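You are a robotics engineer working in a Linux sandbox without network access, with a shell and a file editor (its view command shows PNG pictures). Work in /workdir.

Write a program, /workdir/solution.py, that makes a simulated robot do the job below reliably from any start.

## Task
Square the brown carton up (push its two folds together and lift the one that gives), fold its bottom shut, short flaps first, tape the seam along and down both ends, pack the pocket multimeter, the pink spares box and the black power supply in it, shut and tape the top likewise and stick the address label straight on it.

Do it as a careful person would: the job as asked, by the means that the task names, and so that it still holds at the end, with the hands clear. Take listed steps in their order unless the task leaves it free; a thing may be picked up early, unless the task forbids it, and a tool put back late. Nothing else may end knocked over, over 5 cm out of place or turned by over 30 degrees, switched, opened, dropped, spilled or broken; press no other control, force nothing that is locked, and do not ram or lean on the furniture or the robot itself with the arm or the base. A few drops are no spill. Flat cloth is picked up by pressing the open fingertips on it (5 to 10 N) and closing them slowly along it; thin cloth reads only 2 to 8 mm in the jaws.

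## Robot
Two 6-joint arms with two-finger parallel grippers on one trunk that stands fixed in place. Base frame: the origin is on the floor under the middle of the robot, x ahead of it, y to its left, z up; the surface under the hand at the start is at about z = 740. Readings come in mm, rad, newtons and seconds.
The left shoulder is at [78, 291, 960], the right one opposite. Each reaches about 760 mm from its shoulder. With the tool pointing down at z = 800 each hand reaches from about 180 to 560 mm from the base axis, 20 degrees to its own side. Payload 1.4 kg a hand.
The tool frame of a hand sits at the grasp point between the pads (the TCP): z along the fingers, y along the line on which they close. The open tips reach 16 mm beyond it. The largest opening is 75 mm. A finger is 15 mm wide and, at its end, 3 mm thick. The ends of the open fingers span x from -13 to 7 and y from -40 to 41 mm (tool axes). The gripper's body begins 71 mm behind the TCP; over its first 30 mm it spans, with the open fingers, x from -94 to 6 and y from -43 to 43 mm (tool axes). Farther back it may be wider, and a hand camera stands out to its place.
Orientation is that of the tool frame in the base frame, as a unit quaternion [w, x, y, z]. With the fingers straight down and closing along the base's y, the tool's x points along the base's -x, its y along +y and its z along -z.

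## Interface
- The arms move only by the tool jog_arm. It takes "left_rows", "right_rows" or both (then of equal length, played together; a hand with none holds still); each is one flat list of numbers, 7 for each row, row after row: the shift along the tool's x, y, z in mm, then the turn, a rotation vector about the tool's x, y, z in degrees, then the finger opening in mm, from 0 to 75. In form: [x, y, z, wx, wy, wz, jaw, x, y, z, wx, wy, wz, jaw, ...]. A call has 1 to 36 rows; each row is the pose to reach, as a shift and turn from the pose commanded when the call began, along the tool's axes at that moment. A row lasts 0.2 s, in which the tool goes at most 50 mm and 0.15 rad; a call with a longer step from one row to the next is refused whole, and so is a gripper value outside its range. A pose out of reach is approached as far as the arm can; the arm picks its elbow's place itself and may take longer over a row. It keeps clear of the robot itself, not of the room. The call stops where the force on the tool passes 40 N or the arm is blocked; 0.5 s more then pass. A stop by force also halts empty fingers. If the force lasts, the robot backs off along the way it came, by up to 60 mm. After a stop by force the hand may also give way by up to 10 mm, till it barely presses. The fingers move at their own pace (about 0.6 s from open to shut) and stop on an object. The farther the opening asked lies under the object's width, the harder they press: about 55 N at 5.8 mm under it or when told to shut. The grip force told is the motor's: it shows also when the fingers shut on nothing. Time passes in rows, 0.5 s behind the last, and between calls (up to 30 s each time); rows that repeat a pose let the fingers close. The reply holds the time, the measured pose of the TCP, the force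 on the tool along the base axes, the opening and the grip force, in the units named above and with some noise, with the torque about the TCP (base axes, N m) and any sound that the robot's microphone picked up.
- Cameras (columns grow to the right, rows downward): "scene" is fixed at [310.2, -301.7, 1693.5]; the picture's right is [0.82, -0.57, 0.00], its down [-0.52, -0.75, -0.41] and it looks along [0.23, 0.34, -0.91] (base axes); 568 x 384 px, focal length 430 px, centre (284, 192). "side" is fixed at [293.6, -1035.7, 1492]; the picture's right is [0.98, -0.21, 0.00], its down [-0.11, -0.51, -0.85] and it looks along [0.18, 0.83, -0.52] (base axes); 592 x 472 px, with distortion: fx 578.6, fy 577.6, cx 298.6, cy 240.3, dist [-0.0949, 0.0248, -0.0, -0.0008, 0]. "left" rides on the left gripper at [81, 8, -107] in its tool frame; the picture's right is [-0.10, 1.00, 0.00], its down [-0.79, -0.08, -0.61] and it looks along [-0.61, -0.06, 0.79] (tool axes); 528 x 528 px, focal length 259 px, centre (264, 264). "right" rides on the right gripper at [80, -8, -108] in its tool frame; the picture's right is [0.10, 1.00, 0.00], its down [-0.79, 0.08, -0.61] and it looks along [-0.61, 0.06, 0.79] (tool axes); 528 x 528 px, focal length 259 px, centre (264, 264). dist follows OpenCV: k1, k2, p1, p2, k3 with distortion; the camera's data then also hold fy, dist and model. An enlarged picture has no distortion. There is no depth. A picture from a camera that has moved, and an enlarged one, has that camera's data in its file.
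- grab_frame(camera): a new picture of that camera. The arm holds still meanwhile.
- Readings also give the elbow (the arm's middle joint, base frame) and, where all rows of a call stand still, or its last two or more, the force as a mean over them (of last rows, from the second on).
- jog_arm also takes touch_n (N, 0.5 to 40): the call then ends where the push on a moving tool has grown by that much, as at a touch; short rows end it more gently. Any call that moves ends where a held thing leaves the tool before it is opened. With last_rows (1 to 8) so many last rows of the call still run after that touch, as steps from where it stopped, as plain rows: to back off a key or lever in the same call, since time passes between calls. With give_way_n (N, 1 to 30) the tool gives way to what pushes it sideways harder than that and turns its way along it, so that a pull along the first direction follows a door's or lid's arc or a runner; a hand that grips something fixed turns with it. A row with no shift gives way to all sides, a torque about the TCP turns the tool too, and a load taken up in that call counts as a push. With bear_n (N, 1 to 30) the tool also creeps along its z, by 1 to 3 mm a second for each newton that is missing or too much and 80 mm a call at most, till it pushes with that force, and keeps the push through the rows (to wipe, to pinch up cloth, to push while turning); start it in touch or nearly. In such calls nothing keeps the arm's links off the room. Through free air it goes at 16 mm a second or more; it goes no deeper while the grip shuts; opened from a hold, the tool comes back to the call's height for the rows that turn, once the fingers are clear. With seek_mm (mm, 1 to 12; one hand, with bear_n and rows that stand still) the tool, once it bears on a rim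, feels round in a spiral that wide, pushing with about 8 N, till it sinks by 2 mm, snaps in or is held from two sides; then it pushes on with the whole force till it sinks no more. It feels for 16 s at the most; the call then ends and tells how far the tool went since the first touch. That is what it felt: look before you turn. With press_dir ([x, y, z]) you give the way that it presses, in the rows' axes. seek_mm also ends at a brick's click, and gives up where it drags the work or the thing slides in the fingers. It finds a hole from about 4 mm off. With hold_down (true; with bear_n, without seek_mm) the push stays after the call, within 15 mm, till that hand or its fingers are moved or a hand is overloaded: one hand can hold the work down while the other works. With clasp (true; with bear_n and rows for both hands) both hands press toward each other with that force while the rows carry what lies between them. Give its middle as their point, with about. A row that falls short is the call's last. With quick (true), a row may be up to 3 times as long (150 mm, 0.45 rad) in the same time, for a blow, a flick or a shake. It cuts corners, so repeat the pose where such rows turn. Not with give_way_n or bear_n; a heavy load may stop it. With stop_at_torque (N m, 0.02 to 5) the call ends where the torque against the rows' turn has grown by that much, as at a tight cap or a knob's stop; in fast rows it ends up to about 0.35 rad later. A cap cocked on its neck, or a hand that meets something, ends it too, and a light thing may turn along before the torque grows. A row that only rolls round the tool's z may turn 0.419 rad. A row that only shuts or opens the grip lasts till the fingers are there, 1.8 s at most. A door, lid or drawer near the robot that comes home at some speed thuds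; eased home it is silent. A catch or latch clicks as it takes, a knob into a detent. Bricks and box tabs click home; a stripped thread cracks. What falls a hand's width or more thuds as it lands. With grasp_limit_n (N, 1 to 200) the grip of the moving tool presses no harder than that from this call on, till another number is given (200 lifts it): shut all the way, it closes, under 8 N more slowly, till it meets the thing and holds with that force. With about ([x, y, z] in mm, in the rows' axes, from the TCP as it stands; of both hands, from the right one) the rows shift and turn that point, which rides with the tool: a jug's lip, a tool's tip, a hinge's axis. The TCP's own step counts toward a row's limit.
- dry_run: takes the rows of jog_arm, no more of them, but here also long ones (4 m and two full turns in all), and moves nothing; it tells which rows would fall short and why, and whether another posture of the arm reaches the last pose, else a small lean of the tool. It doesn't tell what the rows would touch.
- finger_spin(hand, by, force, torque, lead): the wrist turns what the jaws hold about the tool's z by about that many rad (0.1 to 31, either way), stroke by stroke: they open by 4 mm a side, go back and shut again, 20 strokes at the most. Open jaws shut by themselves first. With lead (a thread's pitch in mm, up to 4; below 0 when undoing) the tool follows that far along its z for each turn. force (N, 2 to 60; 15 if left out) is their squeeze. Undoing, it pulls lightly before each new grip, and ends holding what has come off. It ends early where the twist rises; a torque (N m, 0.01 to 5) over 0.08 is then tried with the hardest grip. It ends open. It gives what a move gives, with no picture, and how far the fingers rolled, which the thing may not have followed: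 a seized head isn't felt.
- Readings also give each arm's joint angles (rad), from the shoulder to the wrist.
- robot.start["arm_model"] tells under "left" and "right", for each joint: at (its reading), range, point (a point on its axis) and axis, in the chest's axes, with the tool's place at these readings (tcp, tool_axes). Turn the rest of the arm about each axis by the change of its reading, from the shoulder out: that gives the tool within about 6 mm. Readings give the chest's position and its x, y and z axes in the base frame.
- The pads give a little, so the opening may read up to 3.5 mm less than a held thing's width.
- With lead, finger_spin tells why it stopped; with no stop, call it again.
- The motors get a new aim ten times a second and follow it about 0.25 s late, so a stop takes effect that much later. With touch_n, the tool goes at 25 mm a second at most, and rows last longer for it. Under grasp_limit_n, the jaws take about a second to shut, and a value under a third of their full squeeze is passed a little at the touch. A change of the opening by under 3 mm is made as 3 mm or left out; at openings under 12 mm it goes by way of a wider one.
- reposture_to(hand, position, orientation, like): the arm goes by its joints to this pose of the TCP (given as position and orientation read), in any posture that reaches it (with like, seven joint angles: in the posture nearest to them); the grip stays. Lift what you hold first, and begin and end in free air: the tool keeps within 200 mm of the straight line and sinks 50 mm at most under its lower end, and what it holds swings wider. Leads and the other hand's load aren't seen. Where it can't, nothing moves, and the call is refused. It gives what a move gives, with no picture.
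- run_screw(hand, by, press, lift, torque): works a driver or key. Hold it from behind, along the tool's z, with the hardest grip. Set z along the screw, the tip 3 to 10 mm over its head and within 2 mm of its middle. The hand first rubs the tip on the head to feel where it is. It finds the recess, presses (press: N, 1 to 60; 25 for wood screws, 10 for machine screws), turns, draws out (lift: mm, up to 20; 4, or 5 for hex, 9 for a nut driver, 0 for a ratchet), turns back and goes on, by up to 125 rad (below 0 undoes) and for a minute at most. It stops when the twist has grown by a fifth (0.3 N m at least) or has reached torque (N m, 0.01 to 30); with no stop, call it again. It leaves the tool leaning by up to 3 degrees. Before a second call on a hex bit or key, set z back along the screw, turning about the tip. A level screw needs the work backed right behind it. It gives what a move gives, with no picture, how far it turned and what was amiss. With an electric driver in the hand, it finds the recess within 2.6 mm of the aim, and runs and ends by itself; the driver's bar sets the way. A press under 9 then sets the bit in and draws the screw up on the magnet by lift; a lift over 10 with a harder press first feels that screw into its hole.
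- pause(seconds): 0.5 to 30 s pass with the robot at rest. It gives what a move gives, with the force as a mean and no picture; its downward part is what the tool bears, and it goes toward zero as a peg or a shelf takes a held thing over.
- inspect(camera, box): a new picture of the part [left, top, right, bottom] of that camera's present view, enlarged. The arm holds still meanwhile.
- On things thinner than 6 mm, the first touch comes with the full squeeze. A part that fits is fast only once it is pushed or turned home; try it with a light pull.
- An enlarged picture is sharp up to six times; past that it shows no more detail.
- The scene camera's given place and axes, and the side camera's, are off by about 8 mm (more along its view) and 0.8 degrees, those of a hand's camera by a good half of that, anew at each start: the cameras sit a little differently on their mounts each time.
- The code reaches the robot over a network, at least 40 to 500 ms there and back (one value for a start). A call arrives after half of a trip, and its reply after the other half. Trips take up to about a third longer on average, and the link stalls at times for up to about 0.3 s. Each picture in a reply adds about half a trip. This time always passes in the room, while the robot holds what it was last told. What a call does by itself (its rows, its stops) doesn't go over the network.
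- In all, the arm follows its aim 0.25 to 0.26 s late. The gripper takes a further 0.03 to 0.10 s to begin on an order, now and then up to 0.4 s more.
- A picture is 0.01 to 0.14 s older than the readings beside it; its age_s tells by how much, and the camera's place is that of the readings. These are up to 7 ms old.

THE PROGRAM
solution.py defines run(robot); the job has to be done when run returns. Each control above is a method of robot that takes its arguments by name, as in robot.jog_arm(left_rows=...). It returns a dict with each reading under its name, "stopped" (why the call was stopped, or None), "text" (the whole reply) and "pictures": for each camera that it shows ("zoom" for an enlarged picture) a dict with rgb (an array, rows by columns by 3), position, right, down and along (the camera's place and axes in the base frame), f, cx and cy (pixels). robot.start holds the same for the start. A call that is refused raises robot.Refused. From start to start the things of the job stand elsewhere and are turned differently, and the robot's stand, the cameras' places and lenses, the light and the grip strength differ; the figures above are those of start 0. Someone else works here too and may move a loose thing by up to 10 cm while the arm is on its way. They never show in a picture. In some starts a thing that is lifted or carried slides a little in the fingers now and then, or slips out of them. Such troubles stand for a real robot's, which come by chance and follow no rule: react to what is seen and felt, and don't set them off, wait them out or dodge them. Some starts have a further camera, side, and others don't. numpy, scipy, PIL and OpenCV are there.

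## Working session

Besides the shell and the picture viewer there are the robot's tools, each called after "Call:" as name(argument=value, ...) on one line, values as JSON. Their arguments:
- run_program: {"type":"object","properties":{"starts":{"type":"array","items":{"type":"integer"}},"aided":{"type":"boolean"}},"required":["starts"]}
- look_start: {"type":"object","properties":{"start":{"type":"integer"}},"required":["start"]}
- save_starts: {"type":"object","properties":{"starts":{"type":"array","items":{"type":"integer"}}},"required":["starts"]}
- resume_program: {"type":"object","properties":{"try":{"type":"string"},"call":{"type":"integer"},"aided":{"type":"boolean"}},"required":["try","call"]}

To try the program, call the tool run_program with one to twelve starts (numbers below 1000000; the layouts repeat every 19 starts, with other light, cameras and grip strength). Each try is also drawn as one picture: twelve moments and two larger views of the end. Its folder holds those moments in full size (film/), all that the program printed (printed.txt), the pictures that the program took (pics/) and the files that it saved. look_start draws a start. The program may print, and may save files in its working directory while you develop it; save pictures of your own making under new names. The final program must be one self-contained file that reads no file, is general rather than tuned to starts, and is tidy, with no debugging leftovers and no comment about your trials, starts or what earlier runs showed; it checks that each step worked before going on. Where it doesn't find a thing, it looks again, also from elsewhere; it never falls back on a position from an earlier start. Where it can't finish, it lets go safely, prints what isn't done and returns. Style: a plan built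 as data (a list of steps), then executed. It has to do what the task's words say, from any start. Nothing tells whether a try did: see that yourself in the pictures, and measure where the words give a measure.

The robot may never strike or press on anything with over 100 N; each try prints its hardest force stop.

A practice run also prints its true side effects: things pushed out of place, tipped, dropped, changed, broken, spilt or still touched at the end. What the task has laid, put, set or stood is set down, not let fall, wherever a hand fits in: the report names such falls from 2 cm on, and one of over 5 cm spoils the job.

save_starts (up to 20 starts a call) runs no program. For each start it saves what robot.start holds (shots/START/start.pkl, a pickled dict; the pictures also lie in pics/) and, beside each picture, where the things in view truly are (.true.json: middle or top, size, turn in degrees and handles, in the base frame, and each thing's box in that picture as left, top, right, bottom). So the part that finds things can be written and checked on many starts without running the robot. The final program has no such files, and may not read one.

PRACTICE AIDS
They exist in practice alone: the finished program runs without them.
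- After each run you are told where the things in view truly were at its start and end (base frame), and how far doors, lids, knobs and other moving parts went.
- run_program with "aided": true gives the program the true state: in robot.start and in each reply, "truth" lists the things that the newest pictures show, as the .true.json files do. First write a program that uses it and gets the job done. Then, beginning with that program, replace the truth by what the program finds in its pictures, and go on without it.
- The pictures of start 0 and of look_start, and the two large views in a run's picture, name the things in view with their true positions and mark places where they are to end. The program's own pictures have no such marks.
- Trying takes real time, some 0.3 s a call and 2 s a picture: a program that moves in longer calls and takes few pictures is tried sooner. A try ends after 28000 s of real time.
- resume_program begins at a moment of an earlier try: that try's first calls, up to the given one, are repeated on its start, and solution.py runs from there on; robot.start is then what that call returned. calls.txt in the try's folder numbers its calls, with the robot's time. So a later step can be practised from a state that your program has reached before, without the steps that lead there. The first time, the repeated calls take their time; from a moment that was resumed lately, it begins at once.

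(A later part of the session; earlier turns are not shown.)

```bash
cd /workdir; cat src/base.py src/rig.py
```

```text
import collections
import contextlib
import copy
import functools
import itertools
import math
import re
import numpy as np
import cv2
from scipy.optimize import least_squares
from scipy.sparse import coo_matrix
from scipy.sparse.csgraph import connected_components
from scipy.spatial.distance import cdist
from scipy.spatial.transform import Rotation

TABLE = 740.0
UP = np.array([0.0, 0.0, 1.0])
SIDES = ("left", "right")


def vec(*a):
    return np.array(a, float)


def norm(v):
    return math.sqrt(np.dot(v, v))


def unit(v):
    return np.asarray(v, float) / norm(v)


def cross(a, b):
    return vec(a[1] * b[2] - a[2] * b[1], a[2] * b[0] - a[0] * b[2], a[0] * b[1] - a[1] * b[0])


def cos(deg):
    return math.cos(math.radians(deg))


def sin(deg):
    return math.sin(math.radians(deg))


def rot(axis, deg):
    return Rotation.from_rotvec(unit(axis) * math.radians(deg)).as_matrix()


def rotvec(R):
    return Rotation.from_matrix(R).as_rotvec()


def from_rotvec(w):
    return Rotation.from_rotvec(w).as_matrix()


def from_quat(q):
    return Rotation.from_quat([q[1], q[2], q[3], q[0]]).as_matrix()


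def to_quat(R):
    x, y, z, w = Rotation.from_matrix(R).as_quat()
    return [float(w), float(x), float(y), float(z)]


def frame(z, x=None, y=None):
    """Tool axes with the fingers along z and its x (or y) as near as can be to the given one."""
    z = unit(z)
    if x is None:
        x = cross(y, z)
    x = unit(np.asarray(x, float) - z * np.dot(x, z))
    return np.column_stack([x, cross(z, x), z])


def heading(deg):
    a = math.radians(deg)
    return vec(math.cos(a), math.sin(a), 0)


def bearing(v):
    return math.degrees(math.atan2(v[1], v[0]))


def wrap(deg, period=360.0):
    return (deg + period / 2) % period - period / 2


UPPER, FORE, FORE_BEND, WRIST, HAND, CRANK = 264.0, 252.2, 0.2402, 73.7, 166.6, 43.5
LIMITS = np.array([[-2.58, 3.01], [-1.535, 2.059], [0.035, 3.054], [-1.535, 1.535], [0.035, 3.106], [-2.059, 2.059]])


def joints_for(side, p, R, zero=0.0):
    """Joint angles (elbow up) for a tool pose, and their least distance from a limit (below 0: out of reach)."""
    s = 1.0 if side == "left" else -1.0
    w = p - R[:, 2] * HAND - R[:, 0] * CRANK - vec(60, 300 * s, 960)
    phi = math.atan2(w[1], w[0])
    r, n = vec(math.cos(phi), math.sin(phi), 0), vec(-math.sin(phi), math.cos(phi), 0)
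    z = R[:, 2]
    pitch = math.atan2(z @ r, z[2]) % (2 * math.pi)
    link = r * math.sin(pitch) + UP * math.cos(pitch)
    yaw = math.asin(max(-1.0, min(1.0, z @ n)))
    a, b = w @ r - 20 - WRIST * math.sin(pitch), w[2] - WRIST * math.cos(pitch)
    d = math.hypot(a, b)
    c = (d * d - UPPER ** 2 - FORE ** 2) / (2 * UPPER * FORE)
    bend = math.acos(max(-1.0, min(1.0, c)))
    j2 = math.atan2(a, b) - math.atan2(FORE * math.sin(bend), UPPER + FORE * math.cos(bend))
    j3 = bend + FORE_BEND
    x0 = cross(n, link)
    roll = math.atan2(cross(x0, R[:, 0]) @ z, x0 @ R[:, 0])
    q = vec(-s * phi, j2, j3, pitch - j2 - j3, math.pi / 2 + s * yaw, -s * roll)
    room = min(np.min(q - zero - LIMITS[:, 0]), np.min(LIMITS[:, 1] - q + zero), (UPPER + FORE - d) / 60.0)
    return q, room
class Trouble(Exception):
    """A step did not work out."""


class Pose:
    def __init__(self, p, R=np.eye(3)):
        self.p, self.R = np.array(p, float), np.array(R, float)

    def __matmul__(self, other):
        if isinstance(other, Pose):
            return Pose(self.p + self.R @ other.p, self.R @ other.R)
        return np.asarray(other, float) @ self.R.T + self.p

    def __add__(self, shift):
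        return Pose(self.p + shift, self.R)

    def __sub__(self, shift):
        return Pose(self.p - shift, self.R)

    def inv(self):
        return Pose(-self.R.T @ self.p, self.R.T)

    def toward(self, other, t):
        return Pose(self.p + (other.p - self.p) * t, self.R @ from_rotvec(rotvec(self.R.T @ other.R) * t))

    def turned(self, axis, deg, about=None):
        about = self.p if about is None else about
        Q = rot(axis, deg)
        return Pose(about + Q @ (self.p - about), Q @ self.R)

    def gap(self, other):
        """Distance (mm) and angle (degrees) to another pose."""
        return norm(other.p - self.p), math.degrees(norm(rotvec(self.R.T @ other.R)))


ORIGIN, TIP = Pose((0, 0, 0)), Pose((3, 0, 16))
SPRINGS = vec(330, 280, 250, 11.5, 14, 10)
PLAY = np.radians(vec(0.035, 0.035, 0.035, 0.4, 0.4, 0.4))
FOOT_LEAN = np.radians(vec(0, -0.85, 0))
SWEEP = vec(500, 500, 400, 260, 200, 120)


def shoulder(side):
    return vec(60, 300 if side == "left" else -300, 960)


def pose_for(side, q):
    """The pose of the TCP at these joint angles."""
    s = 1.0 if side == "left" else -1.0
    r, n = heading(math.degrees(-s * q[0])), heading(math.degrees(-s * q[0]) + 90)
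    fore, pitch, yaw = q[1] + q[2] - FORE_BEND, q[1] + q[2] + q[3], s * (q[4] - math.pi / 2)
    link = r * math.sin(pitch) + UP * math.cos(pitch)
    w = (shoulder(side) + r * (20 + UPPER * math.sin(q[1]) + FORE * math.sin(fore))
         + UP * (UPPER * math.cos(q[1]) + FORE * math.cos(fore)) + link * WRIST)
    z = link * math.cos(yaw) + n * math.sin(yaw)
    x0 = cross(n, link)
    x = x0 * math.cos(q[5]) - s * cross(z, x0) * math.sin(q[5])
    return Pose(w + z * HAND + x * CRANK, np.column_stack([x, cross(z, x), z]))


def own_weight(side, q):
    """The torques (N m) that the arm's own weight puts on its joints."""
    s = 1.0 if side == "left" else -1.0
    upper, fore, pitch = UPPER * math.sin(q[1]), FORE * math.sin(q[1] + q[2] - FORE_BEND), q[1] + q[2] + q[3]
    yaw = s * (q[4] - math.pi / 2)
    hand = (WRIST + 50 * math.cos(yaw)) * math.sin(pitch)
    return vec(0, 2.95 * upper + 1.72 * fore + hand, 1.72 * fore + hand, hand, 50 * s * math.sin(yaw) * math.cos(pitch), 0) / 102


def jacobian(side, q, tool=TIP):
    """Shift (m) and turn (rad) of the working point for a radian of each joint."""
    at, columns = pose_for(side, q) @ tool, []
    for k in range(6):
        near = pose_for(side, q + np.eye(6)[k] * 1e-4) @ tool
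        D = near.R @ at.R.T
        columns.append(vec(*(near.p - at.p) / 1000, D[2, 1], D[0, 2], D[1, 0]) / 1e-4)
    return np.column_stack(columns)


class Flaws:
    """How an arm differs from its readings: the joints' zeros, the place of its foot and the slip of its camera."""
    SPREAD = vec(0.012, 0.012, 0.015, 0.05, 0.025, 0.03, 11, 3, 3, 0.005, 0.005, 0.004, 3, 3, 9, 0.006, 0.006, 0.006)

    def __init__(self, side, x=np.zeros(18)):
        x, foot = x * self.SPREAD, Pose(shoulder(side))
        self.side, self.zero, self.slip = side, x[:6], Pose(x[12:15], from_rotvec(x[15:]))
        self.base = foot @ Pose(x[6:9], from_rotvec(x[9:12] + FOOT_LEAN)) @ foot.inv()

    def true(self, read, strain=lambda q: 0.0):
        """The TCP as it truly is when the motors tell read."""
        q = joints_for(self.side, read.p, read.R)[0] + self.zero
        return self.base @ pose_for(self.side, q + PLAY * (own_weight(self.side, q) - strain(q)))

    def joints(self, tcp):
        """The true joint angles for a pose of the TCP, and the room left to their limits."""
        tcp = self.base.inv() @ tcp
        return joints_for(self.side, tcp.p, tcp.R, self.zero)


class Hand:
    """One arm: its working point (tool), where that is to be (goal) and what it is to exert there (push)."""

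    def __init__(self, side, rig):
        self.side, self.rig = side, rig
        self.tool, self.load, self.held, self.carried = TIP, None, None, None
        self.flaws, self.push, self.bias = Flaws(side), np.zeros(3), np.zeros(6)
        self.aim, self.goal, self.astray = self.read, self.pose, False
        self.jaw = float(np.clip(self.width, 0, 75))

    @property
    def read(self):
        """The TCP as the motors tell it."""
        return Pose(self.rig.now[self.side + "_position"], from_quat(self.rig.now[self.side + "_orientation"]))

    @property
    def pose(self):
        """The working point as it truly is."""
        return self.flaws.true(self.read, lambda q: self.strain(q, self.push)) @ self.tool

    @property
    def width(self):
        return self.rig.now[self.side + "_grip_width"]

    @property
    def force(self):
        return np.array(self.rig.now[self.side + "_force"])

    @property
    def miss(self):
        return self.pose.p - self.goal.p

    def use(self, tool, load=None):
        """Work with another point of the hand; load is the weight (N) it carries and its place from that point."""
        self.goal = self.goal @ self.tool.inv() @ tool
        self.tool, self.load, self.bias = tool, load, np.zeros(6)

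    def joints(self, pose):
        return self.flaws.joints(pose @ self.tool.inv())[0]

    def posed(self, q):
        return self.flaws.base @ pose_for(self.side, q) @ self.tool

    def reach(self, pose):
        return self.flaws.joints(pose @ self.tool.inv())[1]

    def balls(self, pose=None, jaw=None):
        return arm_balls(self.side, (pose or self.goal) @ self.tool.inv(), self.jaw if jaw is None else jaw, self.carried)

    def room(self, pose, jaw=None, but=(), alone=False):
        """How far the arm would be from the things around it and, unless alone, from the other arm."""
        balls = self.balls(pose, jaw)
        room = clearance(balls, self.rig.things(*but))
        room = min(room, np.min(balls[:-FOREARM_BALLS, 0] - balls[:-FOREARM_BALLS, 3]) - TRUNK_FRONT)
        other = self.rig.right if self is self.rig.left else self.rig.left
        return room if alone else min(room, apart(balls, other.balls()) - 10)

    def ease(self, pose, jaw=None, axes=np.eye(3), near=None, **things):
        """Turn a pose about its working point no more than it takes to be in reach and clear of things."""
        boxes = [b for group in {**self.rig.world, **things}.values() for b in group if b.distance(pose.p) < 420]
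        turned = lambda w: Pose(pose.p, pose.R @ from_rotvec(w @ axes))

        def lacks(w):
            balls = self.balls(turned(w), jaw)
            need = np.minimum(0.16 * np.linalg.norm(balls[:, :3] - pose.p, axis=1) - 4, 15) + balls[:, 3]
            room = np.min([b.distance(balls[:, :3]) for b in boxes], axis=0)
            return np.concatenate([w * 8, [100 * max(0.0, 0.17 - self.reach(turned(w)))], np.maximum(need - room, 0)])

        first = np.zeros(len(axes)) if near is None else axes @ rotvec(pose.R.T @ near.R)
        return turned(least_squares(lacks, first, x_scale=0.1, max_nfev=25, ftol=1e-3).x)

    def strain(self, q, push):
        """The joint torques that it takes to exert push and to bear the load."""
        if not self.load and not push.any():
            return np.zeros(6)
        weight, place = self.load or (0.0, np.zeros(3))
        torque = cross((pose_for(self.side, q) @ self.tool).R @ place / 1000, UP * weight)
        return jacobian(self.side, q, self.tool).T @ vec(*push + UP * weight, *torque)

    def command(self, goal, push):
        """The TCP pose to ask for, so that the springy joints leave the working point at goal."""
        q = self.joints(goal)
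        give = self.strain(q, push) * (1 / SPRINGS + PLAY) - PLAY * own_weight(self.side, q)
        return pose_for(self.side, q - self.flaws.zero + self.bias + give)

    def trim(self, *held, gain=0.9):
        """Correct for what the hand missed its goal by, except along the directions in which something holds it."""
        for n in held:
            self.goal = self.goal + n * (n @ self.miss)
        q = self.joints(self.goal)
        J = jacobian(self.side, q, self.tool)
        slip = vec(*-self.miss / 1000, *rotvec(self.goal.R @ self.pose.R.T))
        free = np.eye(6) - sum(np.outer(vec(*n, 0, 0, 0), vec(*n, 0, 0, 0)) for n in held)
        give = free @ (J / SPRINGS) @ J.T @ free
        self.bias = self.bias + gain * J.T @ np.linalg.solve(give + np.eye(6) * 1e-5, free @ slip) / SPRINGS


class Rig:
    """The robot, moved by poses in the base frame."""

    def __init__(self, robot):
        self.robot, self.now = robot, robot.start
        self.left, self.right = Hand("left", self), Hand("right", self)
        self.hands = {"left": self.left, "right": self.right}
        self.world = {"table": [TABLE_TOP], "stand": STAND}

    def things(self, *but):
        return [box for name, boxes in self.world.items() if name not in but for box in boxes]

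    def go(self, *keys, speed=200.0, turn=40.0, rest=2, **options):
        """Move through keys ({side: pose, side_push: force, side_jaw: opening}); returns why it stopped, or None."""
        hands = [h for s, h in self.hands.items() if any(k.startswith(s) for key in keys for k in key)]
        rows = {h.side: [] for h in hands}
        last = {h.side: h.aim for h in hands}
        for key in keys:
            ends = {h.side: (key.get(h.side, h.goal), key.get(h.side + "_push", h.push)) for h in hands}
            gaps = [h.goal.gap(ends[h.side][0]) for h in hands]
            parts = max([1] + [math.ceil(max(d / 120, a / 25)) for d, a in gaps])
            for k in range(1, parts + 1):
                aims = {h.side: h.command(h.goal.toward(ends[h.side][0], k / parts),
                                          h.push + (ends[h.side][1] - h.push) * k / parts) for h in hands}
                step, swing = min(48.0, key.get("speed", speed) * 0.2), min(8.2, key.get("turn", turn) * 0.2)
                n = max([key.get("rows", 1)] + [math.ceil(max(d / step, a / swing) - 1e-6)
                                                for d, a in (last[s].gap(aims[s]) for s in aims)])
                for h in hands:
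                    jaw = key.get(h.side + "_jaw", h.jaw)
                    rows[h.side] += [(last[h.side].toward(aims[h.side], (i + 1) / n), jaw) for i in range(n)]
                last = aims
            for h in hands:
                h.goal, h.push = ends[h.side]
                h.jaw = key.get(h.side + "_jaw", h.jaw)
        return self.play({s: r + r[-1:] * rest for s, r in rows.items()}, **options)

    def move(self, *keys, **options):
        why = self.go(*keys, **options)
        if why:
            raise Trouble(f"a hand was stopped: {why}")

    def play(self, rows, **options):
        for first in range(0, max(len(r) for r in rows.values()), 36):
            args = {}
            for s, r in rows.items():
                back, flat = self.hands[s].aim.inv(), []
                for pose, jaw in r[first:first + 36]:
                    step = back @ pose
                    flat += [*step.p, *np.degrees(rotvec(step.R)), np.clip(jaw, 0, 75)]
                args[s + "_rows"] = [round(float(x), 4) for x in flat]
            self.now = self.robot.jog_arm(**args, **options)
            short = [float(a) + 100 * float(b) for a, b in re.findall(r"short by ([\d.]+) mm and ([\d.]+) rad", self.now["text"])]
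            why = self.now["stopped"] or ("out of reach" if max(short, default=0) > 9 else None)
            for s, r in rows.items():
                hand = self.hands[s]
                hand.astray = hand.astray or bool(why or short)
                hand.aim = hand.read if why else r[first:first + 36][-1][0]
                if why:
                    hand.push, hand.bias = np.zeros(3), np.zeros(6)
                    hand.goal = hand.pose
            if why:
                return why
        return None

    def way(self, side, goal, jaw):
        """Poses that lead the hand to goal through free air: trees grown in the joints from both ends, then straightened."""
        hand, dice = self.hands[side], np.random.default_rng(0)
        jaw = max(jaw, hand.jaw)
        ends = [hand.joints(p) for p in (hand.goal, goal)]
        rooms = [hand.room(p, jaw) - 2 for p in (hand.goal, goal)]
        length = lambda a, b: np.linalg.norm((a - b) * SWEEP, axis=-1)
        steps = lambda a, b: np.linspace(a, b, 2 + int(length(a, b) / 18))[1:]

        def free(q):
            return hand.room(hand.posed(q), jaw) >= min([22.0] + [r + 0.08 * length(q, e) for r, e in zip(rooms, ends)])

        def grow(tree, to):
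            route = min(tree, key=lambda route: length(route[-1], to))
            for q in itertools.takewhile(free, steps(route[-1], to)):
                route = route + [q]
                tree.append(route)
            return route

        trees = [[[q]] for q in ends]
        routes = [grow(trees[0], ends[1]), [ends[1]]]
        for k in itertools.count():
            if length(routes[0][-1], routes[1][-1]) < 1e-6:
                break
            if k > 1500:
                raise Trouble(f"no free way for the {side} hand")
            q = ends[0] + (ends[1] - ends[0]) * dice.uniform() + dice.normal(0, 0.25 + min(k, 300) / 600, 6)
            routes[k % 2] = grow(trees[k % 2], np.clip(q, LIMITS[:, 0] + 0.25, LIMITS[:, 1] - 0.15))
            routes[1 - k % 2] = grow(trees[1 - k % 2], routes[k % 2][-1])
        route = routes[0] + routes[1][-2::-1]
        for _ in range(40 if k else 0):
            i, j = sorted(dice.integers(0, len(route), 2))
            if j > i + 2 and all(free(q) for q in steps(route[i], route[j])):
                route[i + 1:j + 1] = list(steps(route[i], route[j]))
        return [hand.posed(q) for q in route[2:-1:2]] + [goal]

    def travel(self, side, goal, jaw=None, speed=230.0, **options):
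        """Move one hand through free air."""
        hand = self.hands[side]
        jaw = hand.jaw if jaw is None else jaw
        hand.bias = np.zeros(6)
        keys = [{side: p, side + "_push": np.zeros(3), side + "_jaw": jaw} for p in self.way(side, goal, jaw)]
        self.move(*keys, speed=speed, **options)
        if hand.astray:
            with contextlib.suppress(self.robot.Refused):
                self.now = self.robot.reposture_to(hand=side, position=hand.aim.p.tolist(), orientation=to_quat(hand.aim.R),
                                                   like=self.now[side + "_joint angles"])
                hand.astray = False

    def let_go(self, *sides):
        """Stop pushing, and leave the hands where they are."""
        for side in sides:
            self.hands[side].bias = np.zeros(6)
        self.go({**{s: Pose(self.hands[s].pose.p, self.hands[s].goal.R) for s in sides}, **{s + "_push": np.zeros(3) for s in sides}},
                speed=80, rest=0)

    def grip(self, side, opening, **options):
        return self.go({side + "_jaw": opening}, rest=1, **options)

    def pause(self, seconds=0.5):
        self.now = self.robot.pause(seconds=seconds)
```

```bash
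cd /workdir; cat src/world.py src/cam.py
```

```text
class Box:
    def __init__(self, pose, size):
        self.pose, self.half = pose, np.array(size, float) / 2

    def distance(self, points):
        q = np.abs((points - self.pose.p) @ self.pose.R) - self.half
        return np.linalg.norm(np.maximum(q, 0), axis=-1) + np.minimum(q.max(-1), 0)

    def at(self, place):
        return Box(place @ self.pose, 2 * self.half)


def block(pose, x, y, z):
    """A box given by its spans along the axes of a pose."""
    spans = np.array([x, y, z], float)
    return Box(pose @ Pose(spans.mean(1)), np.abs(spans[:, 1] - spans[:, 0]))


def level(p, yaw):
    return Pose(p, rot(UP, yaw))


def string_of_balls(a, b, radius, step=None, n=None):
    n = n or max(1, math.ceil(norm(np.subtract(b, a)) / (step or radius)))
    return np.column_stack([np.linspace(a, b, n + 1), np.full(n + 1, radius)])


@functools.lru_cache(None)
def hand_balls(side, jaw):
    """The hand as balls (x, y, z, radius) in the TCP's axes."""
    eye = (86, 8 if side == "left" else -8, -114)
    parts = [string_of_balls((-43, 0, -120), (-43, 0, -165), 34), string_of_balls((-10, 0, -135), eye, 8, 16), [(*eye, 19)]]
    for s in (-1, 1):
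        for f in np.linspace(0, 1, 8):
            for y in (jaw / 2 + 1.5, jaw / 2 + 1.5 + 20 * f):
                parts.append(string_of_balls((6, s * y, 15 - 86 * f), (-7 - 86 * f, s * y, 15 - 86 * f), 1.5, 16))
        for y in (15, 42):
            parts.append(string_of_balls((-8, s * y, -86), (-80, s * y, -86), 15))
    return np.vstack(parts)


def arm_balls(side, tcp, jaw, carried=None):
    """Hand, wrist and arm as balls in the base frame."""
    balls = hand_balls(side, round(jaw / 5) * 5)
    if carried is not None:
        balls = np.vstack([balls, carried])
    q = joints_for(side, tcp.p, tcp.R)[0]
    r = heading(math.degrees(q[0]) * (-1 if side == "left" else 1))
    along = lambda pitch: r * math.sin(pitch) + UP * math.cos(pitch)
    elbow = vec(60, 300 if side == "left" else -300, 960) + r * 20 + along(q[1]) * UPPER
    knuckle = tcp @ vec(-CRANK, 0, -HAND)
    wrist = knuckle - along(q[1] + q[2] + q[3]) * WRIST
    return np.vstack([carried_along(tcp, balls),
                      string_of_balls(knuckle, wrist, 46, n=2), string_of_balls(wrist, elbow, 44, n=FOREARM_BALLS - 1)])


def clearance(balls, boxes):
    return min((np.min(b.distance(balls[:, :3]) - balls[:, 3]) for b in boxes), default=500.0)


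def apart(balls, others):
    return np.min(cdist(balls[:, :3], others[:, :3]) - balls[:, 3:] - others[:, 3])


TABLE_TOP = block(ORIGIN, (-500, 1500), (-1500, 1500), (0, TABLE))
STAND = [block(ORIGIN, (-300, 168), (-450, 450), (0, 884)), *(block(ORIGIN, (0, 120), (s * 245, s * 355), (0, 1005)) for s in (-1, 1))]
TRUNK_FRONT, FOREARM_BALLS = 95.0, 7

LONG, WIDE, HIGH, FLAP, CARD = 220.0, 150.0, 96.0, 76.0, 3.5
ON_FLAPS, ON_BOTTOM = HIGH + FLAP, HIGH + CARD


class Carton:
    """The opened carton. Its pose lies in the middle of its lower end, x to the right, z to its upper end;
    rim is the height of the upper creases, skew how far it is out of square, folded how far the upper flaps are bent in."""
    PLACES = {"left": (-1, 0), "right": (1, 0), "near": (0, -1), "far": (0, 1)}

    def __init__(self, pose, rim, skew=0.0, **folded):
        self.pose, self.rim, self.skew = pose, rim, skew
        self.folded = {**dict.fromkeys(self.PLACES, 0.0), **folded}
        self.u, self.t = pose.R[:, 0], cross(UP, pose.R[:, 0])
        self.stands = pose.R[2, 2] > 0.7
        self.place = level((*(pose @ vec(0, 0, rim - HIGH / 2))[:2], TABLE), bearing(self.u))

    def bent(self, **folded):
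        return Carton(self.pose, self.rim, self.skew, **{**self.folded, **folded})

    def moved(self, pose):
        return Carton(pose, self.rim, self.skew, **self.folded)

    def loose(self):
        """The flaps that have been bent and lie uppermost, unless they are held flat."""
        bent = [name for name, angle in self.folded.items() if angle > 15 and self.folded["far"] < 85]
        return [name for name in bent if name not in SIDES] or bent

    def at(self, x=0.0, y=0.0, z=0.0):
        return self.pose @ vec(x, y, self.rim + z)

    def flap(self, name, angle=None):
        """A flap's pose: in the middle of its crease, y outward from its face, z toward its free edge."""
        (x, y), s, c = self.PLACES[name], sin(self.skew), cos(self.skew)
        out, up = self.pose.R @ vec(x * c, y - x * s, 0), self.pose.R[:, 2]
        upright = Pose(self.at(x * LONG / 2 + y * s * WIDE / 2, y * c * WIDE / 2, -CARD * abs(x)), frame(up, y=out))
        return upright.turned(cross(out, up), self.folded[name] if angle is None else angle)

    def leaf(self, name, angle=None):
        half = (WIDE if self.PLACES[name][0] else LONG) / 2 - 3
        return block(self.flap(name, angle), (-half, half), (0, CARD), (0, FLAP))

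    def boxes(self):
        parts = []
        for name, (x, _) in self.PLACES.items():
            crease, half, wall = self.flap(name, 0), (WIDE if x else LONG) / 2, HIGH - 2 * CARD * abs(x)
            parts += [self.leaf(name), block(crease, (-half, half), (0, CARD), (-wall, 0))]
            if self.rim == ON_FLAPS:
                parts.append(block(crease, (3 - half, half - 3), (0, CARD), (-wall - FLAP, -wall)))
        if self.rim == ON_BOTTOM:
            parts.append(block(self.pose, (-LONG / 2, LONG / 2), (-WIDE / 2, WIDE / 2), (0, 2 * CARD)))
        return parts


def lying(place, rim, skew=0.0):
    """The carton on its side with the upper end toward the robot; place is on the table under the middle of its walls."""
    return Carton(place @ Pose((0, rim - HIGH / 2, WIDE / 2 * cos(skew) + CARD), rot((1, 0, 0), 90)), rim, skew)


def flat_carton(place, opened=2.0):
    """The panels of the carton lying on its front wall; place is under the middle of that wall, x toward the right fold."""
    boxes, corner = [], place @ Pose((-LONG / 2, 0, CARD + 1))
    for length, turn in ((LONG, opened), (WIDE, 180 - opened), (LONG, opened), (WIDE, 0)):
        crease = HIGH / 2 - (CARD if length == WIDE else 0)
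        boxes.append(block(corner, (0, length), (-crease, crease), (-CARD, 0)))
        boxes += [block(corner, (3, length - 3), (s * crease, s * (crease + FLAP)), (-CARD, 0)) for s in (-1, 1)]
        corner = corner @ Pose((length, 0, 0), rot((0, -1, 0), turn))
    return boxes


def brick(x, y, z):
    return block(ORIGIN, (-x / 2, x / 2), (-y / 2, y / 2), (0, z))


def carried_along(place, balls):
    return np.column_stack([place @ balls[:, :3], balls[:, 3]])


FLAT, GUN, LABEL, LEAFLET = "flat carton", "tape gun", "address label", "leaflet"
ITEMS = {"pocket multimeter": (105.0, 55.0, 29.0), "pink spares box": (90.0, 50.0, 28.0), "black power supply": (80.0, 45.0, 30.0)}
LABEL_HEIGHT, SHEET = 75.0, Pose((0, 0, 0), rot((-1, 0, 0), 28))

# Each thing's axes start on the table: under an item's middle (x along it), the label's middle (y into the feeder),
# the middle of the leaflet's foot (y backward) and the middle of the gun's roll (x toward its nose).
BODIES = {**{name: [brick(*size)] for name, size in ITEMS.items()},
          FLAT: [block(ORIGIN, (-110, 260), (-124, 124), (0, 13))],
          LABEL: [block(ORIGIN, (-60, 60), (-33, 85), (0, 76)), block(ORIGIN, (-39, 39), (-58, 0), (73, 77))],
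          LEAFLET: [block(SHEET, (-210, 210), (0, 100), (0, 300))],
          GUN: [block(level((0, 0, 0), yaw), (-52, 52), (-24, 24), (0, 56)) for yaw in (0, 45, 90, 135)]
          + [block(ORIGIN, (-186, -55), (-37, -13), (0, 46)), block(level((0, 0, 0), -30), (50, 132), (-14, 24), (0, 58))]}
ROLLER, HANDLE = Pose((103.5, -61, 30)), vec(-88, -25.5, 26)
GUN_BALLS = np.vstack([[(28 * cos(a), 28 * sin(a), 30, 27) for a in range(0, 360, 45)],
                       string_of_balls((-175, -25, 30), (-60, -25, 30), 16), string_of_balls((104, -61, 10), (104, -61, 46), 12),
                       string_of_balls((88, -38, 8), (88, -38, 50), 7), string_of_balls((-55, -40, 3), (95, -60, 3), 5, 15)])


def item_balls(name):
    length, width, height = ITEMS[name]
    r = height / 2
    return np.vstack([string_of_balls((r - length / 2, y, r), (length / 2 - r, y, r), r) for y in (r - width / 2, width / 2 - r)])


# How a thing is held: its width at the grip, the opening and the force for it, its shape, its working point and its load.
Hold = collections.namedtuple("Hold", "width opening force balls point load")
HOLDS = {**{name: Hold(size[1] - 2, size[1] + 20, 22, item_balls(name), ORIGIN, (1.0, UP * 15)) for name, size in ITEMS.items()},
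         GUN: Hold(22, 60, 200, GUN_BALLS, ROLLER, (4.0, vec(-105, 50, -5)))}
class View:
    """A picture of a hand's camera: pose.R has the picture's right, down and along as columns."""

    def __init__(self, pic, side, read, true, slip, balls):
        self.rgb, self.side, self.read = pic["rgb"], side, read
        self.f, self.centre = pic["f"], vec(pic["cx"], pic["cy"]) - 0.5
        axes = np.column_stack([pic["right"], pic["down"], pic["along"]])
        self.mount = read.inv() @ Pose(pic["position"], Rotation.from_matrix(axes).as_matrix())
        self.pose = true @ self.mount @ slip
        self.free = np.ones(self.rgb.shape[:2], np.uint8)
        for (x, y, z), r in zip(self.pose.inv() @ balls[:, :3], balls[:, 3]):
            if z > r + 25:
                radius = self.f * (r + 8) * norm((x, y, z)) / z ** 2
                cv2.circle(self.free, tuple(int(c) for c in self.centre + self.f * vec(x, y) / z), int(min(radius, 400)), 0, -1)
        self.free[:3], self.free[-3:], self.free[:, :3], self.free[:, -3:] = 0, 0, 0, 0
        shade = np.log(cv2.GaussianBlur(self.rgb.astype(np.float32), (0, 0), 0.8) + 8)
        self.shade, self.edges = shade - self.wood(shade), edge_map(shade, self.free)

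    def wood(self, shade):
        """The shade that the table top has in this picture."""
        uv = self.project([(x, y, TABLE) for x in range(330, 620, 12) for y in range(-650, 300, 12)])
        seen = self.pick(uv, shade)[self.pick(uv, self.free) > 0]
        seen = seen if len(seen) > 40 else shade[self.free > 0]
        woody = np.all(np.abs(np.diff(seen) + (0.3, 0.38)) < (0.2, 0.28), axis=1)
        return np.median(seen[woody] if woody.sum() > 20 else seen, axis=0)

    def place(self, flaws):
        """The camera's true pose."""
        return flaws.true(self.read) @ self.mount @ flaws.slip

    def project(self, points):
        q = (np.asarray(points, float) - self.pose.p) @ self.pose.R
        return q[..., :2] / np.maximum(q[..., 2:], 1.0) * self.f + self.centre

    def rays(self, uv):
        """Unit rays through these pixels, in the camera's axes."""
        xy = (np.asarray(uv, float) - self.centre) / self.f
        rays = np.concatenate([xy, np.ones_like(xy[..., :1])], -1)
        return rays / np.linalg.norm(rays, axis=-1, keepdims=True)

    def pick(self, uv, image):
        """An image's nearest pixels."""
        h, w = image.shape[:2]
        return image[np.clip(uv[..., 1] + 0.5, 0, h - 1).astype(int), np.clip(uv[..., 0] + 0.5, 0, w - 1).astype(int)]

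    def sample(self, uv, image):
        """An image's values between pixels; uv is a table of places."""
        uv = np.asarray(uv, np.float32)
        return cv2.remap(image, uv[..., 0], uv[..., 1], cv2.INTER_LINEAR, borderMode=cv2.BORDER_REPLICATE)

    def shows(self, points, boxes):
        return (self.pick(self.project(points), self.free) > 0) & in_sight(points, self.pose.p, boxes)

    def edges_near(self, points, ways, offsets):
        """The pixels and normals of points on lines, and how clear an edge runs beside each, by offset."""
        uv = self.project(points)
        along = self.project(points + ways) - uv
        normal = along[:, ::-1] * (1, -1) / (np.linalg.norm(along, axis=1, keepdims=True) + 1e-9)
        found = self.sample(uv[:, None] + normal[:, None] * offsets[:, None], self.edges)
        return uv, normal, np.sum(found * doubled(normal)[:, None], -1)


def feature_tracks(views):
    """Points that at least three views show: for each sighting the view, the point and the ray."""
    sift, rays, marks, links = cv2.SIFT_create(1500, contrastThreshold=0.025, enable_precise_upscale=True), [], [], []
    for view in views:
        spots, described = sift.detectAndCompute(cv2.cvtColor(view.rgb, cv2.COLOR_RGB2GRAY), view.free)
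        rays.append(view.rays(np.reshape([s.pt for s in spots], (-1, 2))))
        marks.append(np.sqrt(described / described.sum(1, keepdims=True)) if spots else np.zeros((0, 128)))
    first = np.cumsum([0] + [len(r) for r in rays])
    for i, j in itertools.combinations([k for k, r in enumerate(rays) if len(r) > 20], 2):
        alike = marks[i] @ marks[j].T
        b, (second, best) = alike.argmax(1), np.partition(alike, -2, axis=1)[:, -2:].T
        a = np.nonzero((alike.argmax(0)[b] == np.arange(len(b))) & (1 - best < 0.62 * (1 - second)))[0]
        normal = np.cross(rays[i][a] @ views[i].pose.R.T, rays[j][b[a]] @ views[j].pose.R.T)
        base = views[j].pose.p - views[i].pose.p
        a = a[np.abs(normal @ base) < 0.15 * norm(base) + 20 * np.linalg.norm(normal, axis=1)]
        if len(a) >= 14:
            p, q = rays[i][a], rays[j][b[a]]
            good = cv2.findEssentialMat(p[:, :2] / p[:, 2:], q[:, :2] / q[:, 2:], np.eye(3), cv2.RANSAC, 0.999, 0.004)[1]
            if good is not None and good.sum() >= 13:
                a = a[good.ravel() > 0]
                links.append(np.column_stack([first[i] + a, first[j] + b[a]]))
    if not links:
        raise Trouble("the pictures have nothing in common")
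    links = np.vstack(links)
    point = connected_components(coo_matrix((np.ones(len(links)), links.T), (first[-1],) * 2), directed=False)[1]
    seer = np.repeat(np.arange(len(views)), np.diff(first))
    sightings, seers = np.bincount(point), np.bincount(np.unique(point * len(views) + seer) // len(views))
    keep = ((sightings >= 3) & (sightings == seers))[point]
    return seer[keep], np.unique(point[keep], return_inverse=True)[1], np.vstack(rays)[keep]


def triangulate(poses, seer, point, rays, weight):
    """Where the rays of each point meet; by how much (rad) and at what distance each ray passes it."""
    eyes = np.array([p.p for p in poses])[seer]
    along = np.einsum("nij,nj->ni", np.array([p.R for p in poses])[seer], rays)
    across = (np.eye(3) - along[:, :, None] * along[:, None, :]) * weight[:, None, None]
    total = lambda table: np.column_stack([np.bincount(point, column) for column in table.T])
    places = np.linalg.solve(total(across.reshape(-1, 9)).reshape(-1, 3, 3) + 1e-12 * np.eye(3),
                             total(np.einsum("nij,nj->ni", across, eyes))[..., None])[..., 0]
    distance = np.linalg.norm(places[point] - eyes, axis=1)
    return places, (places[point] - eyes) / distance[:, None] - along, distance


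def calibrate(views):
    """The arms' flaws that make the views agree, by side."""
    tracks = feature_tracks(views)

    def errors(x):
        return {s: Flaws(s, y) for s, y in zip(SIDES, x.reshape(2, -1))}

    def meet(x, weight):
        found = errors(x)
        return triangulate([v.place(found[v.side]) for v in views], *tracks, weight)

    x, trust, distance = np.zeros(36), np.ones(len(tracks[0])), 400.0
    for scale in vec(20, 12, 8, 5, 3, 2, 1.5, 1.5, 1.5) / 260:
        for _ in range(3):
            _, miss, distance = meet(x, trust * (400 / np.clip(distance, 100, 3000)) ** 2)
            trust = 1 / (1 + np.sum(miss ** 2, 1) / scale ** 2) ** 2 + 1e-6
        weight = trust * (400 / np.clip(distance, 100, 3000)) ** 2
        rest = lambda x: (meet(x, weight)[1] * np.sqrt(trust)[:, None] / scale).ravel()
        r = rest(x)
        J = np.column_stack([(rest(x + step * 1e-3) - r) / 1e-3 for step in np.eye(36)])
        x = x - np.linalg.solve(J.T @ J + np.eye(36), J.T @ r + x)
    good = np.linalg.norm(miss, axis=1) < 0.006
    if min(np.sum(good & np.array([v.side == s for v in views])[tracks[0]]) for s in SIDES) < 150:
        raise Trouble("the pictures do not agree")
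    return errors(x)
```

```bash
cd /workdir; cat src/edges.py src/find.py
```

```text
COLOURS = {"yellow": ((0.0, -0.65, 0.05), (0.12, 0.35, 0.45)), "pink": ((0.13, 0.31, 0.15), (0.1, 0.12, 0.4)),
           "black": ((-0.15, 0.27, -0.75), (0.12, 0.17, 0.4)), "white": ((-0.21, 0.29, 0.5), (0.12, 0.14, 0.3)),
           "orange": ((0.17, -0.4, -0.05), (0.12, 0.22, 0.4)), "blue": ((-0.52, 0.62, -0.2), (0.22, 0.22, 0.45)),
           "wood": ((0.0, 0.0, 0.0), (0.06, 0.12, 0.45))}
PIXEL = 2.0


class Outline:
    """What a thing looks like: points on the edges of boxes and on further lines, and points of known colour."""

    def __init__(self, boxes=(), lines=(), step=14.0, **colours):
        lines = list(lines)
        for box in boxes:
            for axis in np.nonzero(box.half > 4)[0]:
                for corner in itertools.product(*[(1,) if k == axis else (-1, 1) for k in range(3)]):
                    lines.append(box.pose @ (box.half * corner * [(1, 1, 1), 1 - 2 * np.eye(3)[axis]]))
        counts = [max(1, int(norm(b - a) / step + 0.371)) for a, b in lines]
        self.boxes, self.colours = list(boxes), {name: np.array(points, float) for name, points in colours.items()}
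        self.points = np.vstack([a + np.outer((np.arange(n) + 0.5) / n, b - a) for (a, b), n in zip(lines, counts)])
        self.ways = np.repeat([unit(b - a) for a, b in lines], counts, axis=0)

    def at(self, place):
        moved = copy.copy(self)
        moved.points, moved.ways = place @ self.points, self.ways @ place.R.T
        moved.boxes = [b.at(place) for b in self.boxes]
        moved.colours = {name: place @ points for name, points in self.colours.items()}
        return moved


def loop(points):
    points = np.array(points, float)
    return list(zip(points, np.roll(points, 1, axis=0)))


def circle(centre, radius, n):
    return [centre + heading(360 * k / n) * radius for k in range(n)]


def rectangle(x, y, z):
    return [(x / 2, y / 2, z), (-x / 2, y / 2, z), (-x / 2, -y / 2, z), (x / 2, -y / 2, z)]


def border(x, y, z):
    return [a + (b - a) * f for a, b in loop(rectangle(x, y, z)) for f in (0, 0.25, 0.5, 0.75)]


def in_sight(points, eye, boxes):
    """Which of the points no box hides from the eye."""
    seen = np.ones(len(points), bool)
    for box in boxes:
        start, half = box.pose.inv() @ eye, np.maximum(box.half - 0.3, 0.01)
        along = (points - eye) @ box.pose.R + 1e-9
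        a, b = (-half - start) / along, (half - start) / along
        seen &= np.minimum(a, b).max(1) > np.minimum(np.maximum(a, b).min(1), 1)
    return seen


def edge_map(shade, free):
    """How clear an edge runs through each pixel (0 to about 1), as a vector at twice the angle of its normal."""
    gx, gy = (cv2.Sobel(shade, -1, *d) / 8 for d in ((1, 0), (0, 1)))
    xx, xy, yy = (np.mean(a * b, -1) for a, b in ((gx, gx), (gx, gy), (gy, gy)))
    grain = 5 * np.median((xx + yy)[free > 0]) + 0.008 ** 2
    return np.dstack([xx - yy, 2 * xy]) * (0.7 / grain / (1 + (xx + yy) / grain) ** 0.9 * free)[..., None].astype(np.float32)


def doubled(normal):
    return np.stack([normal[..., 0] ** 2 - normal[..., 1] ** 2, 2 * normal[..., 0] * normal[..., 1]], -1)


def likeness(shade, colour):
    """How well (0 to 1) shades, measured against the table top, go with a colour."""
    red, green, blue = np.moveaxis(shade, -1, 0)
    middle, spread = np.float32(COLOURS[colour])
    return np.exp(-np.sum(((np.stack([red - green, blue - green, green], -1) - middle) / spread) ** 2, -1) ** 2 / 4)


def plan(views, low, size, z, colours=(), edges=False):
    """Maps of colours and edges on a level grid (rows along y); near and steep views count most."""
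    x, y = np.meshgrid(*(low[k] + PIXEL * np.arange(size[k]) for k in (0, 1)))
    grid, maps, total = np.dstack([x, y, np.full(x.shape, z)]), {}, 1e-3
    for view in views:
        uv = view.project(grid)
        free = view.pick(uv, view.free)
        if free.sum() > 50:
            shade, height = view.sample(uv, view.shade), view.pose.p[2] - z
            weight = np.float32(free * (300 * height ** 2 / np.sum((grid - view.pose.p) ** 2, -1) ** 1.5) ** 2)
            found = {colour: likeness(shade, colour)[..., None] for colour in colours}
            if edges:
                sharp = edge_map(shade, free)
                found["edges"] = 2 * (cv2.GaussianBlur(sharp, (0, 0), 1) - cv2.GaussianBlur(sharp, (0, 0), 5))
            maps = {name: maps.get(name, 0) + m * weight[..., None] for name, m in found.items()}
            total = total + weight[..., None]
    return {name: m / total for name, m in maps.items()}


def search(views, outline, place, reach, turn, count=3):
    """The likeliest places of a thing on the table, within reach (mm) and turn (degrees) of place."""
    there = outline.at(place)
    seen = np.mean([in_sight(there.points, v.pose.p, there.boxes) for v in views], axis=0) > 0.4
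    seen = np.nonzero(seen & (np.abs(there.ways[:, 2]) < 0.1))[0]
    seen = seen[::1 + len(seen) // 160]
    marks = [("edges", p, w, 1 / len(seen)) for p, w in zip(outline.points[seen], outline.ways[seen])]
    marks += [(name, p, None, 1 / len(ps) / len(outline.colours)) for name, ps in outline.colours.items() for p in ps]
    radius = max(norm(p[:2]) for _, p, _, _ in marks)
    rim, size = int(radius / PIXEL) + 2, np.broadcast_to(np.int32(np.array(reach) * 2 / PIXEL + 1), 2)
    low, storey = place.p[:2] - np.array(reach), lambda p: 5 * round(p[2] / 5)
    maps = {}
    for z in {storey(p) for _, p, _, _ in marks}:
        names = {name for name, p, _, _ in marks if storey(p) == z}
        maps[z] = plan(views, low - rim * PIXEL, size + 2 * rim, TABLE + z, names - {"edges"}, "edges" in names)
    found = []
    for yaw in bearing(place.R[:, 0]) + np.linspace(-turn, turn, 1 + 2 * math.ceil(turn * radius / 380)):
        R, score = rot(UP, yaw), np.zeros(size[::-1], np.float32)
        for name, p, way, weight in marks:
            if name in maps[storey(p)]:
                i, j = np.rint((R @ p)[:2] / PIXEL).astype(int) + rim
                part = maps[storey(p)][name][j:j + size[1], i:i + size[0]]
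                for k, factor in enumerate([1] if way is None else -doubled(R @ way)):
                    score += part[..., k] * np.float32(weight * factor)
        j, i = np.unravel_index(score.argmax(), score.shape)
        found.append((score[j, i], level((*low + PIXEL * vec(i, j), TABLE), yaw)))
    best = []
    for _, spot in sorted(found, key=lambda f: -f[0]):
        if all(max(np.divide(spot.gap(b), (10, 8))) > 1 for b in best):
            best.append(spot)
    return best[:count]


def refine(views, shape, x, spread, others=(), widths=(4, 3, 2, 2, 1.5, 1.2)):
    """Draw the outline shape(x) onto the nearest edges in the views; returns x and how well it is known."""
    x, first, spread = np.array(x, float), np.array(x, float), np.array(spread, float)
    for width in widths:
        outline, offsets, rows = shape(x), np.linspace(-2.5, 2.5, 31) * width, [np.zeros((0, len(x) + 1))]
        moves = np.array([shape(x + step * 0.01).points - outline.points for step in np.diag(spread)])
        for view in views:
            k = view.shows(outline.points, [*outline.boxes, *others])
            if k.any():
                uv, normal, strength = view.edges_near(outline.points[k], outline.ways[k], offsets)
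                weight = np.maximum(strength, 0) ** 2 * np.exp(-0.5 * (offsets / width) ** 2) + 1e-9
                near = weight * (np.abs(offsets - offsets[weight.argmax(1), None]) < 1.3)
                slopes = np.sum((view.project(outline.points[k] + moves[:, k]) - uv) * normal, -1).T / 0.01
                rows.append(np.column_stack([slopes, near @ offsets / near.sum(1)]) * np.sqrt(weight.max(1))[:, None] / width)
        J, r = np.vstack(rows)[:, :-1], np.vstack(rows)[:, -1]
        doubt = np.linalg.inv(J.T @ J + np.eye(len(x)))
        x += spread * (doubt @ (J.T @ r - (x - first) / spread))
    return x, spread * np.sqrt(np.diag(doubt))


def clearness(views, outline, others=()):
    """How well (0 to about 1) the views bear out the outline's edges, and the least of its colours."""
    edges, colours = [np.zeros(10)], {name: [np.zeros(1)] for name in outline.colours}
    for view in views:
        k = view.shows(outline.points, [*outline.boxes, *others])
        if k.any():
            strength = view.edges_near(outline.points[k], outline.ways[k], vec(-0.8, 0, 0.8, -7, -5, 5, 7))[2]
            edges.append(strength[:, :3].max(1) - np.maximum(strength[:, 3:].mean(1), 0))
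        for name, points in outline.colours.items():
            shade = view.sample(view.project(points)[None], view.shade)[0]
            colours[name].append(likeness(shade, name)[view.shows(points, others)])
    return np.mean(np.concatenate(edges)), min([np.mean(np.concatenate(c)) for c in colours.values()], default=1.0)
LOOKS = {
    FLAT: Outline(flat_carton(ORIGIN), wood=np.add(border(330, 210, 10), (75, 0, 0))),
    "pocket multimeter": Outline([brick(101, 50, 22)], step=7, yellow=border(100, 50, 22), black=border(50, 30, 22)),
    "pink spares box": Outline([brick(90, 50, 28)], step=7, pink=border(84, 45, 28)),
    "black power supply": Outline([brick(78, 43, 28.5)], step=7, black=border(68, 34, 28.5), wood=border(100, 66, 28.5)),
    LABEL: Outline(lines=loop(rectangle(77, 116, LABEL_HEIGHT)), step=7, white=border(68, 106, LABEL_HEIGHT),
                   black=[(x, y, LABEL_HEIGHT) for x in (-50, 50) for y in range(-20, 80, 15)]),
    GUN: Outline([block(ORIGIN, (-186, -62), (-36, -15), (17, 43))], step=9,
                 lines=loop(circle(UP * 55, 37, 24)) + loop(circle(UP * 55, 53.7, 32)) + loop(circle(vec(103, -61, 57), 12, 10)),
                 orange=circle(UP * 55, 45, 10), blue=circle(UP * 55, 26, 6) + [(x, -25, 45) for x in range(-175, -70, 15)]),
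    LEAFLET: Outline(lines=loop([SHEET @ (x, 0, z) for x, z in ((-210, 0), (210, 0), (210, 300), (-210, 300))]),
                     white=[(x, 8, 10) for x in range(-200, 201, 25)],
                     wood=[(x, -14, 0) for x in range(-200, 201, 50)] + [(x, 8, 10) for x in (-230, -220, 220, 230)] * 2)}
CLOSE_LOOKS = {**{name: Outline(LOOKS[name].boxes, step=3) for name in ITEMS},
               GUN: Outline(LOOKS[GUN].boxes, loop(circle(UP * 55, 37, 120)) + loop(circle(UP * 55, 53.7, 160)), step=2)}
ZONES = {**dict.fromkeys([*ITEMS, LABEL], (470, 80, 300, 300)),
         FLAT: (420, -150, 240, 280), GUN: (480, -480, 260, 280), LEAFLET: (700, -200, 220, 320)}


class Sighting:
    """Where a thing seems to be, how clear its edges and its colours are there, and how loosely the edges fix it."""

    def __init__(self, found, edges, colours, doubt):
        self.found, self.edges, self.colours, self.doubt = found, edges, colours, max(doubt[:3])
        self.merit = edges + colours - self.doubt / 5
        self.sure = edges > 0.27 and colours > 0.3 and self.doubt < 1.2


def best_views(views, outline, count=8):
    middle = outline.points.mean(0)
    return sorted(views, key=lambda v: -v.shows(outline.points, ()).mean() / norm(v.pose.p - middle))[:count]


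def locate(views, outline, place, reach, turn, others=()):
    """Search and fit a rigid thing."""
    sightings = []
    for spot in [place] + search(views, outline, place, reach, turn):
        near, put = best_views(views, outline.at(spot)), lambda x: spot @ level((x[0], x[1], 0), x[2])
        x, doubt = refine(near, lambda x: outline.at(put(x)), (0, 0, 0), (6, 6, 4), others)
        sightings.append(Sighting(put(x), *clearness(near, outline.at(put(x)), others), doubt))
    return max(sightings, key=lambda s: s.merit)


def locate_held(view, outline, tcp, grip):
    """How a thing lies in the fingers, as the TCP in its axes: it can have slid along the pads and turned between them."""
    held, sightings = lambda x: Pose((x[0], x[3], x[1]), rot((0, 1, 0), x[2])) @ grip.inv(), []
    shape = lambda x: outline.at(tcp @ held(x))
    for seed in itertools.product((0, -9, 9), repeat=3):
        x, doubt = refine([view], shape, (*seed, 0), (3, 3, 3, 1), (), (12, 8, 5, 3, 2))
        sightings.append(Sighting(held(x).inv(), clearness([view], shape(x))[0] - norm(x) / 150, 1.0, doubt / 5))
    return max(sightings, key=lambda s: s.edges)


def locate_carton(views, box, reach, turn, others=(), trust=1.0):
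    """Search and fit the opened carton, with its skew and the angles of its upper flaps; trust is how sure those are."""
    stance, sightings = box.place.inv() @ box.pose, []
    for spot in [box.place] + search(views, Outline(box.moved(stance).boxes()), box.place, reach, turn, 2):
        def put(x):
            place = spot @ level((x[0], x[1], 0), x[2])
            return Carton(place if box.stands else lying(place, box.rim, x[3]).pose, box.rim, x[3], **dict(zip(box.folded, x[4:])))

        shape = lambda x: Outline(put(x).boxes(), step=10)
        spread = [6, 6, 3, 3] + [6 if name in box.loose() else 2 for name in box.folded]
        x, _ = refine(views, shape, [0, 0, 0, box.skew, *box.folded.values()], spread, others, (7, 5, 4, 3))
        found = put(x).bent(**box.folded)
        for name in box.loose() if trust == 1 else ("far", "near", *SIDES):
            if name not in SIDES or found.folded["far"] < 15:
                found = found.bent(**{name: flap_angle(views, found, name, others, trust)})
        x, doubt = refine(views, shape, [*x[:4], *found.folded.values()], spread, others, (2.5, 2, 1.5, 1.2))
        sightings.append(Sighting(put(x), *clearness(views, shape(x), others), doubt))
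    return max(sightings, key=lambda s: s.merit - box.place.gap(s.found.place)[0] / 2000)


def flap_angle(views, box, name, others, trust):
    """The angle at which the edges of a flap show best, its free edge above all; in doubt, the one that is expected."""
    others = [*others, *(b for b in box.boxes() if np.any(b.pose.p != box.leaf(name).pose.p))]

    def merit(angle):
        leaf = box.leaf(name, angle)
        end = Outline(lines=[leaf.pose @ (leaf.half * [(-1, y, 1), (1, y, 1)]) for y in (-1, 1)], step=8)
        shown = (clearness(views, end, [leaf, *others])[0] + clearness(views, Outline([leaf], step=8), others)[0]) / 1.5
        return shown - trust * np.clip(abs(angle - box.folded[name]) - 5, 0, 25) / 100

    return max(np.arange(0.0, 110.0 if name in SIDES else 91.0, 2.5), key=merit)


def tape_shows(view, box, points, outward):
    """How much more orange these points of the seam are than the card beside them; nan where the view does not tell."""
    across = points + np.multiply.outer((-8, 8, -46, 46), box.t)[:, None]
    hue = view.sample(view.project(across), view.shade) @ (1, 0, -1)
    seen = np.all([view.shows(row, box.boxes()) for row in across], axis=0) & (unit(view.pose.p - points.mean(0)) @ outward > 0.25)
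    return np.where(seen, hue[:2].min(0) - hue[2:].min(0), np.nan)


def table_edges(views):
    """How far ahead the table begins, and how far to the left it ends."""
    def wooden(low, size, share, axis):
        return np.quantile(plan(views, low, size, TABLE, ["wood"])["wood"][..., 0], share, axis=axis) > 0.4

    near = 130 + PIXEL * np.argmax(np.cumsum(0.5 - np.append(False, wooden(vec(130, -400), (200, 300), 0.5, 0))))
    return near, 150 + PIXEL * np.argmax(np.cumsum(wooden(vec(near + 20, 150), (190, 150), 0.75, 1) - 0.5))
```

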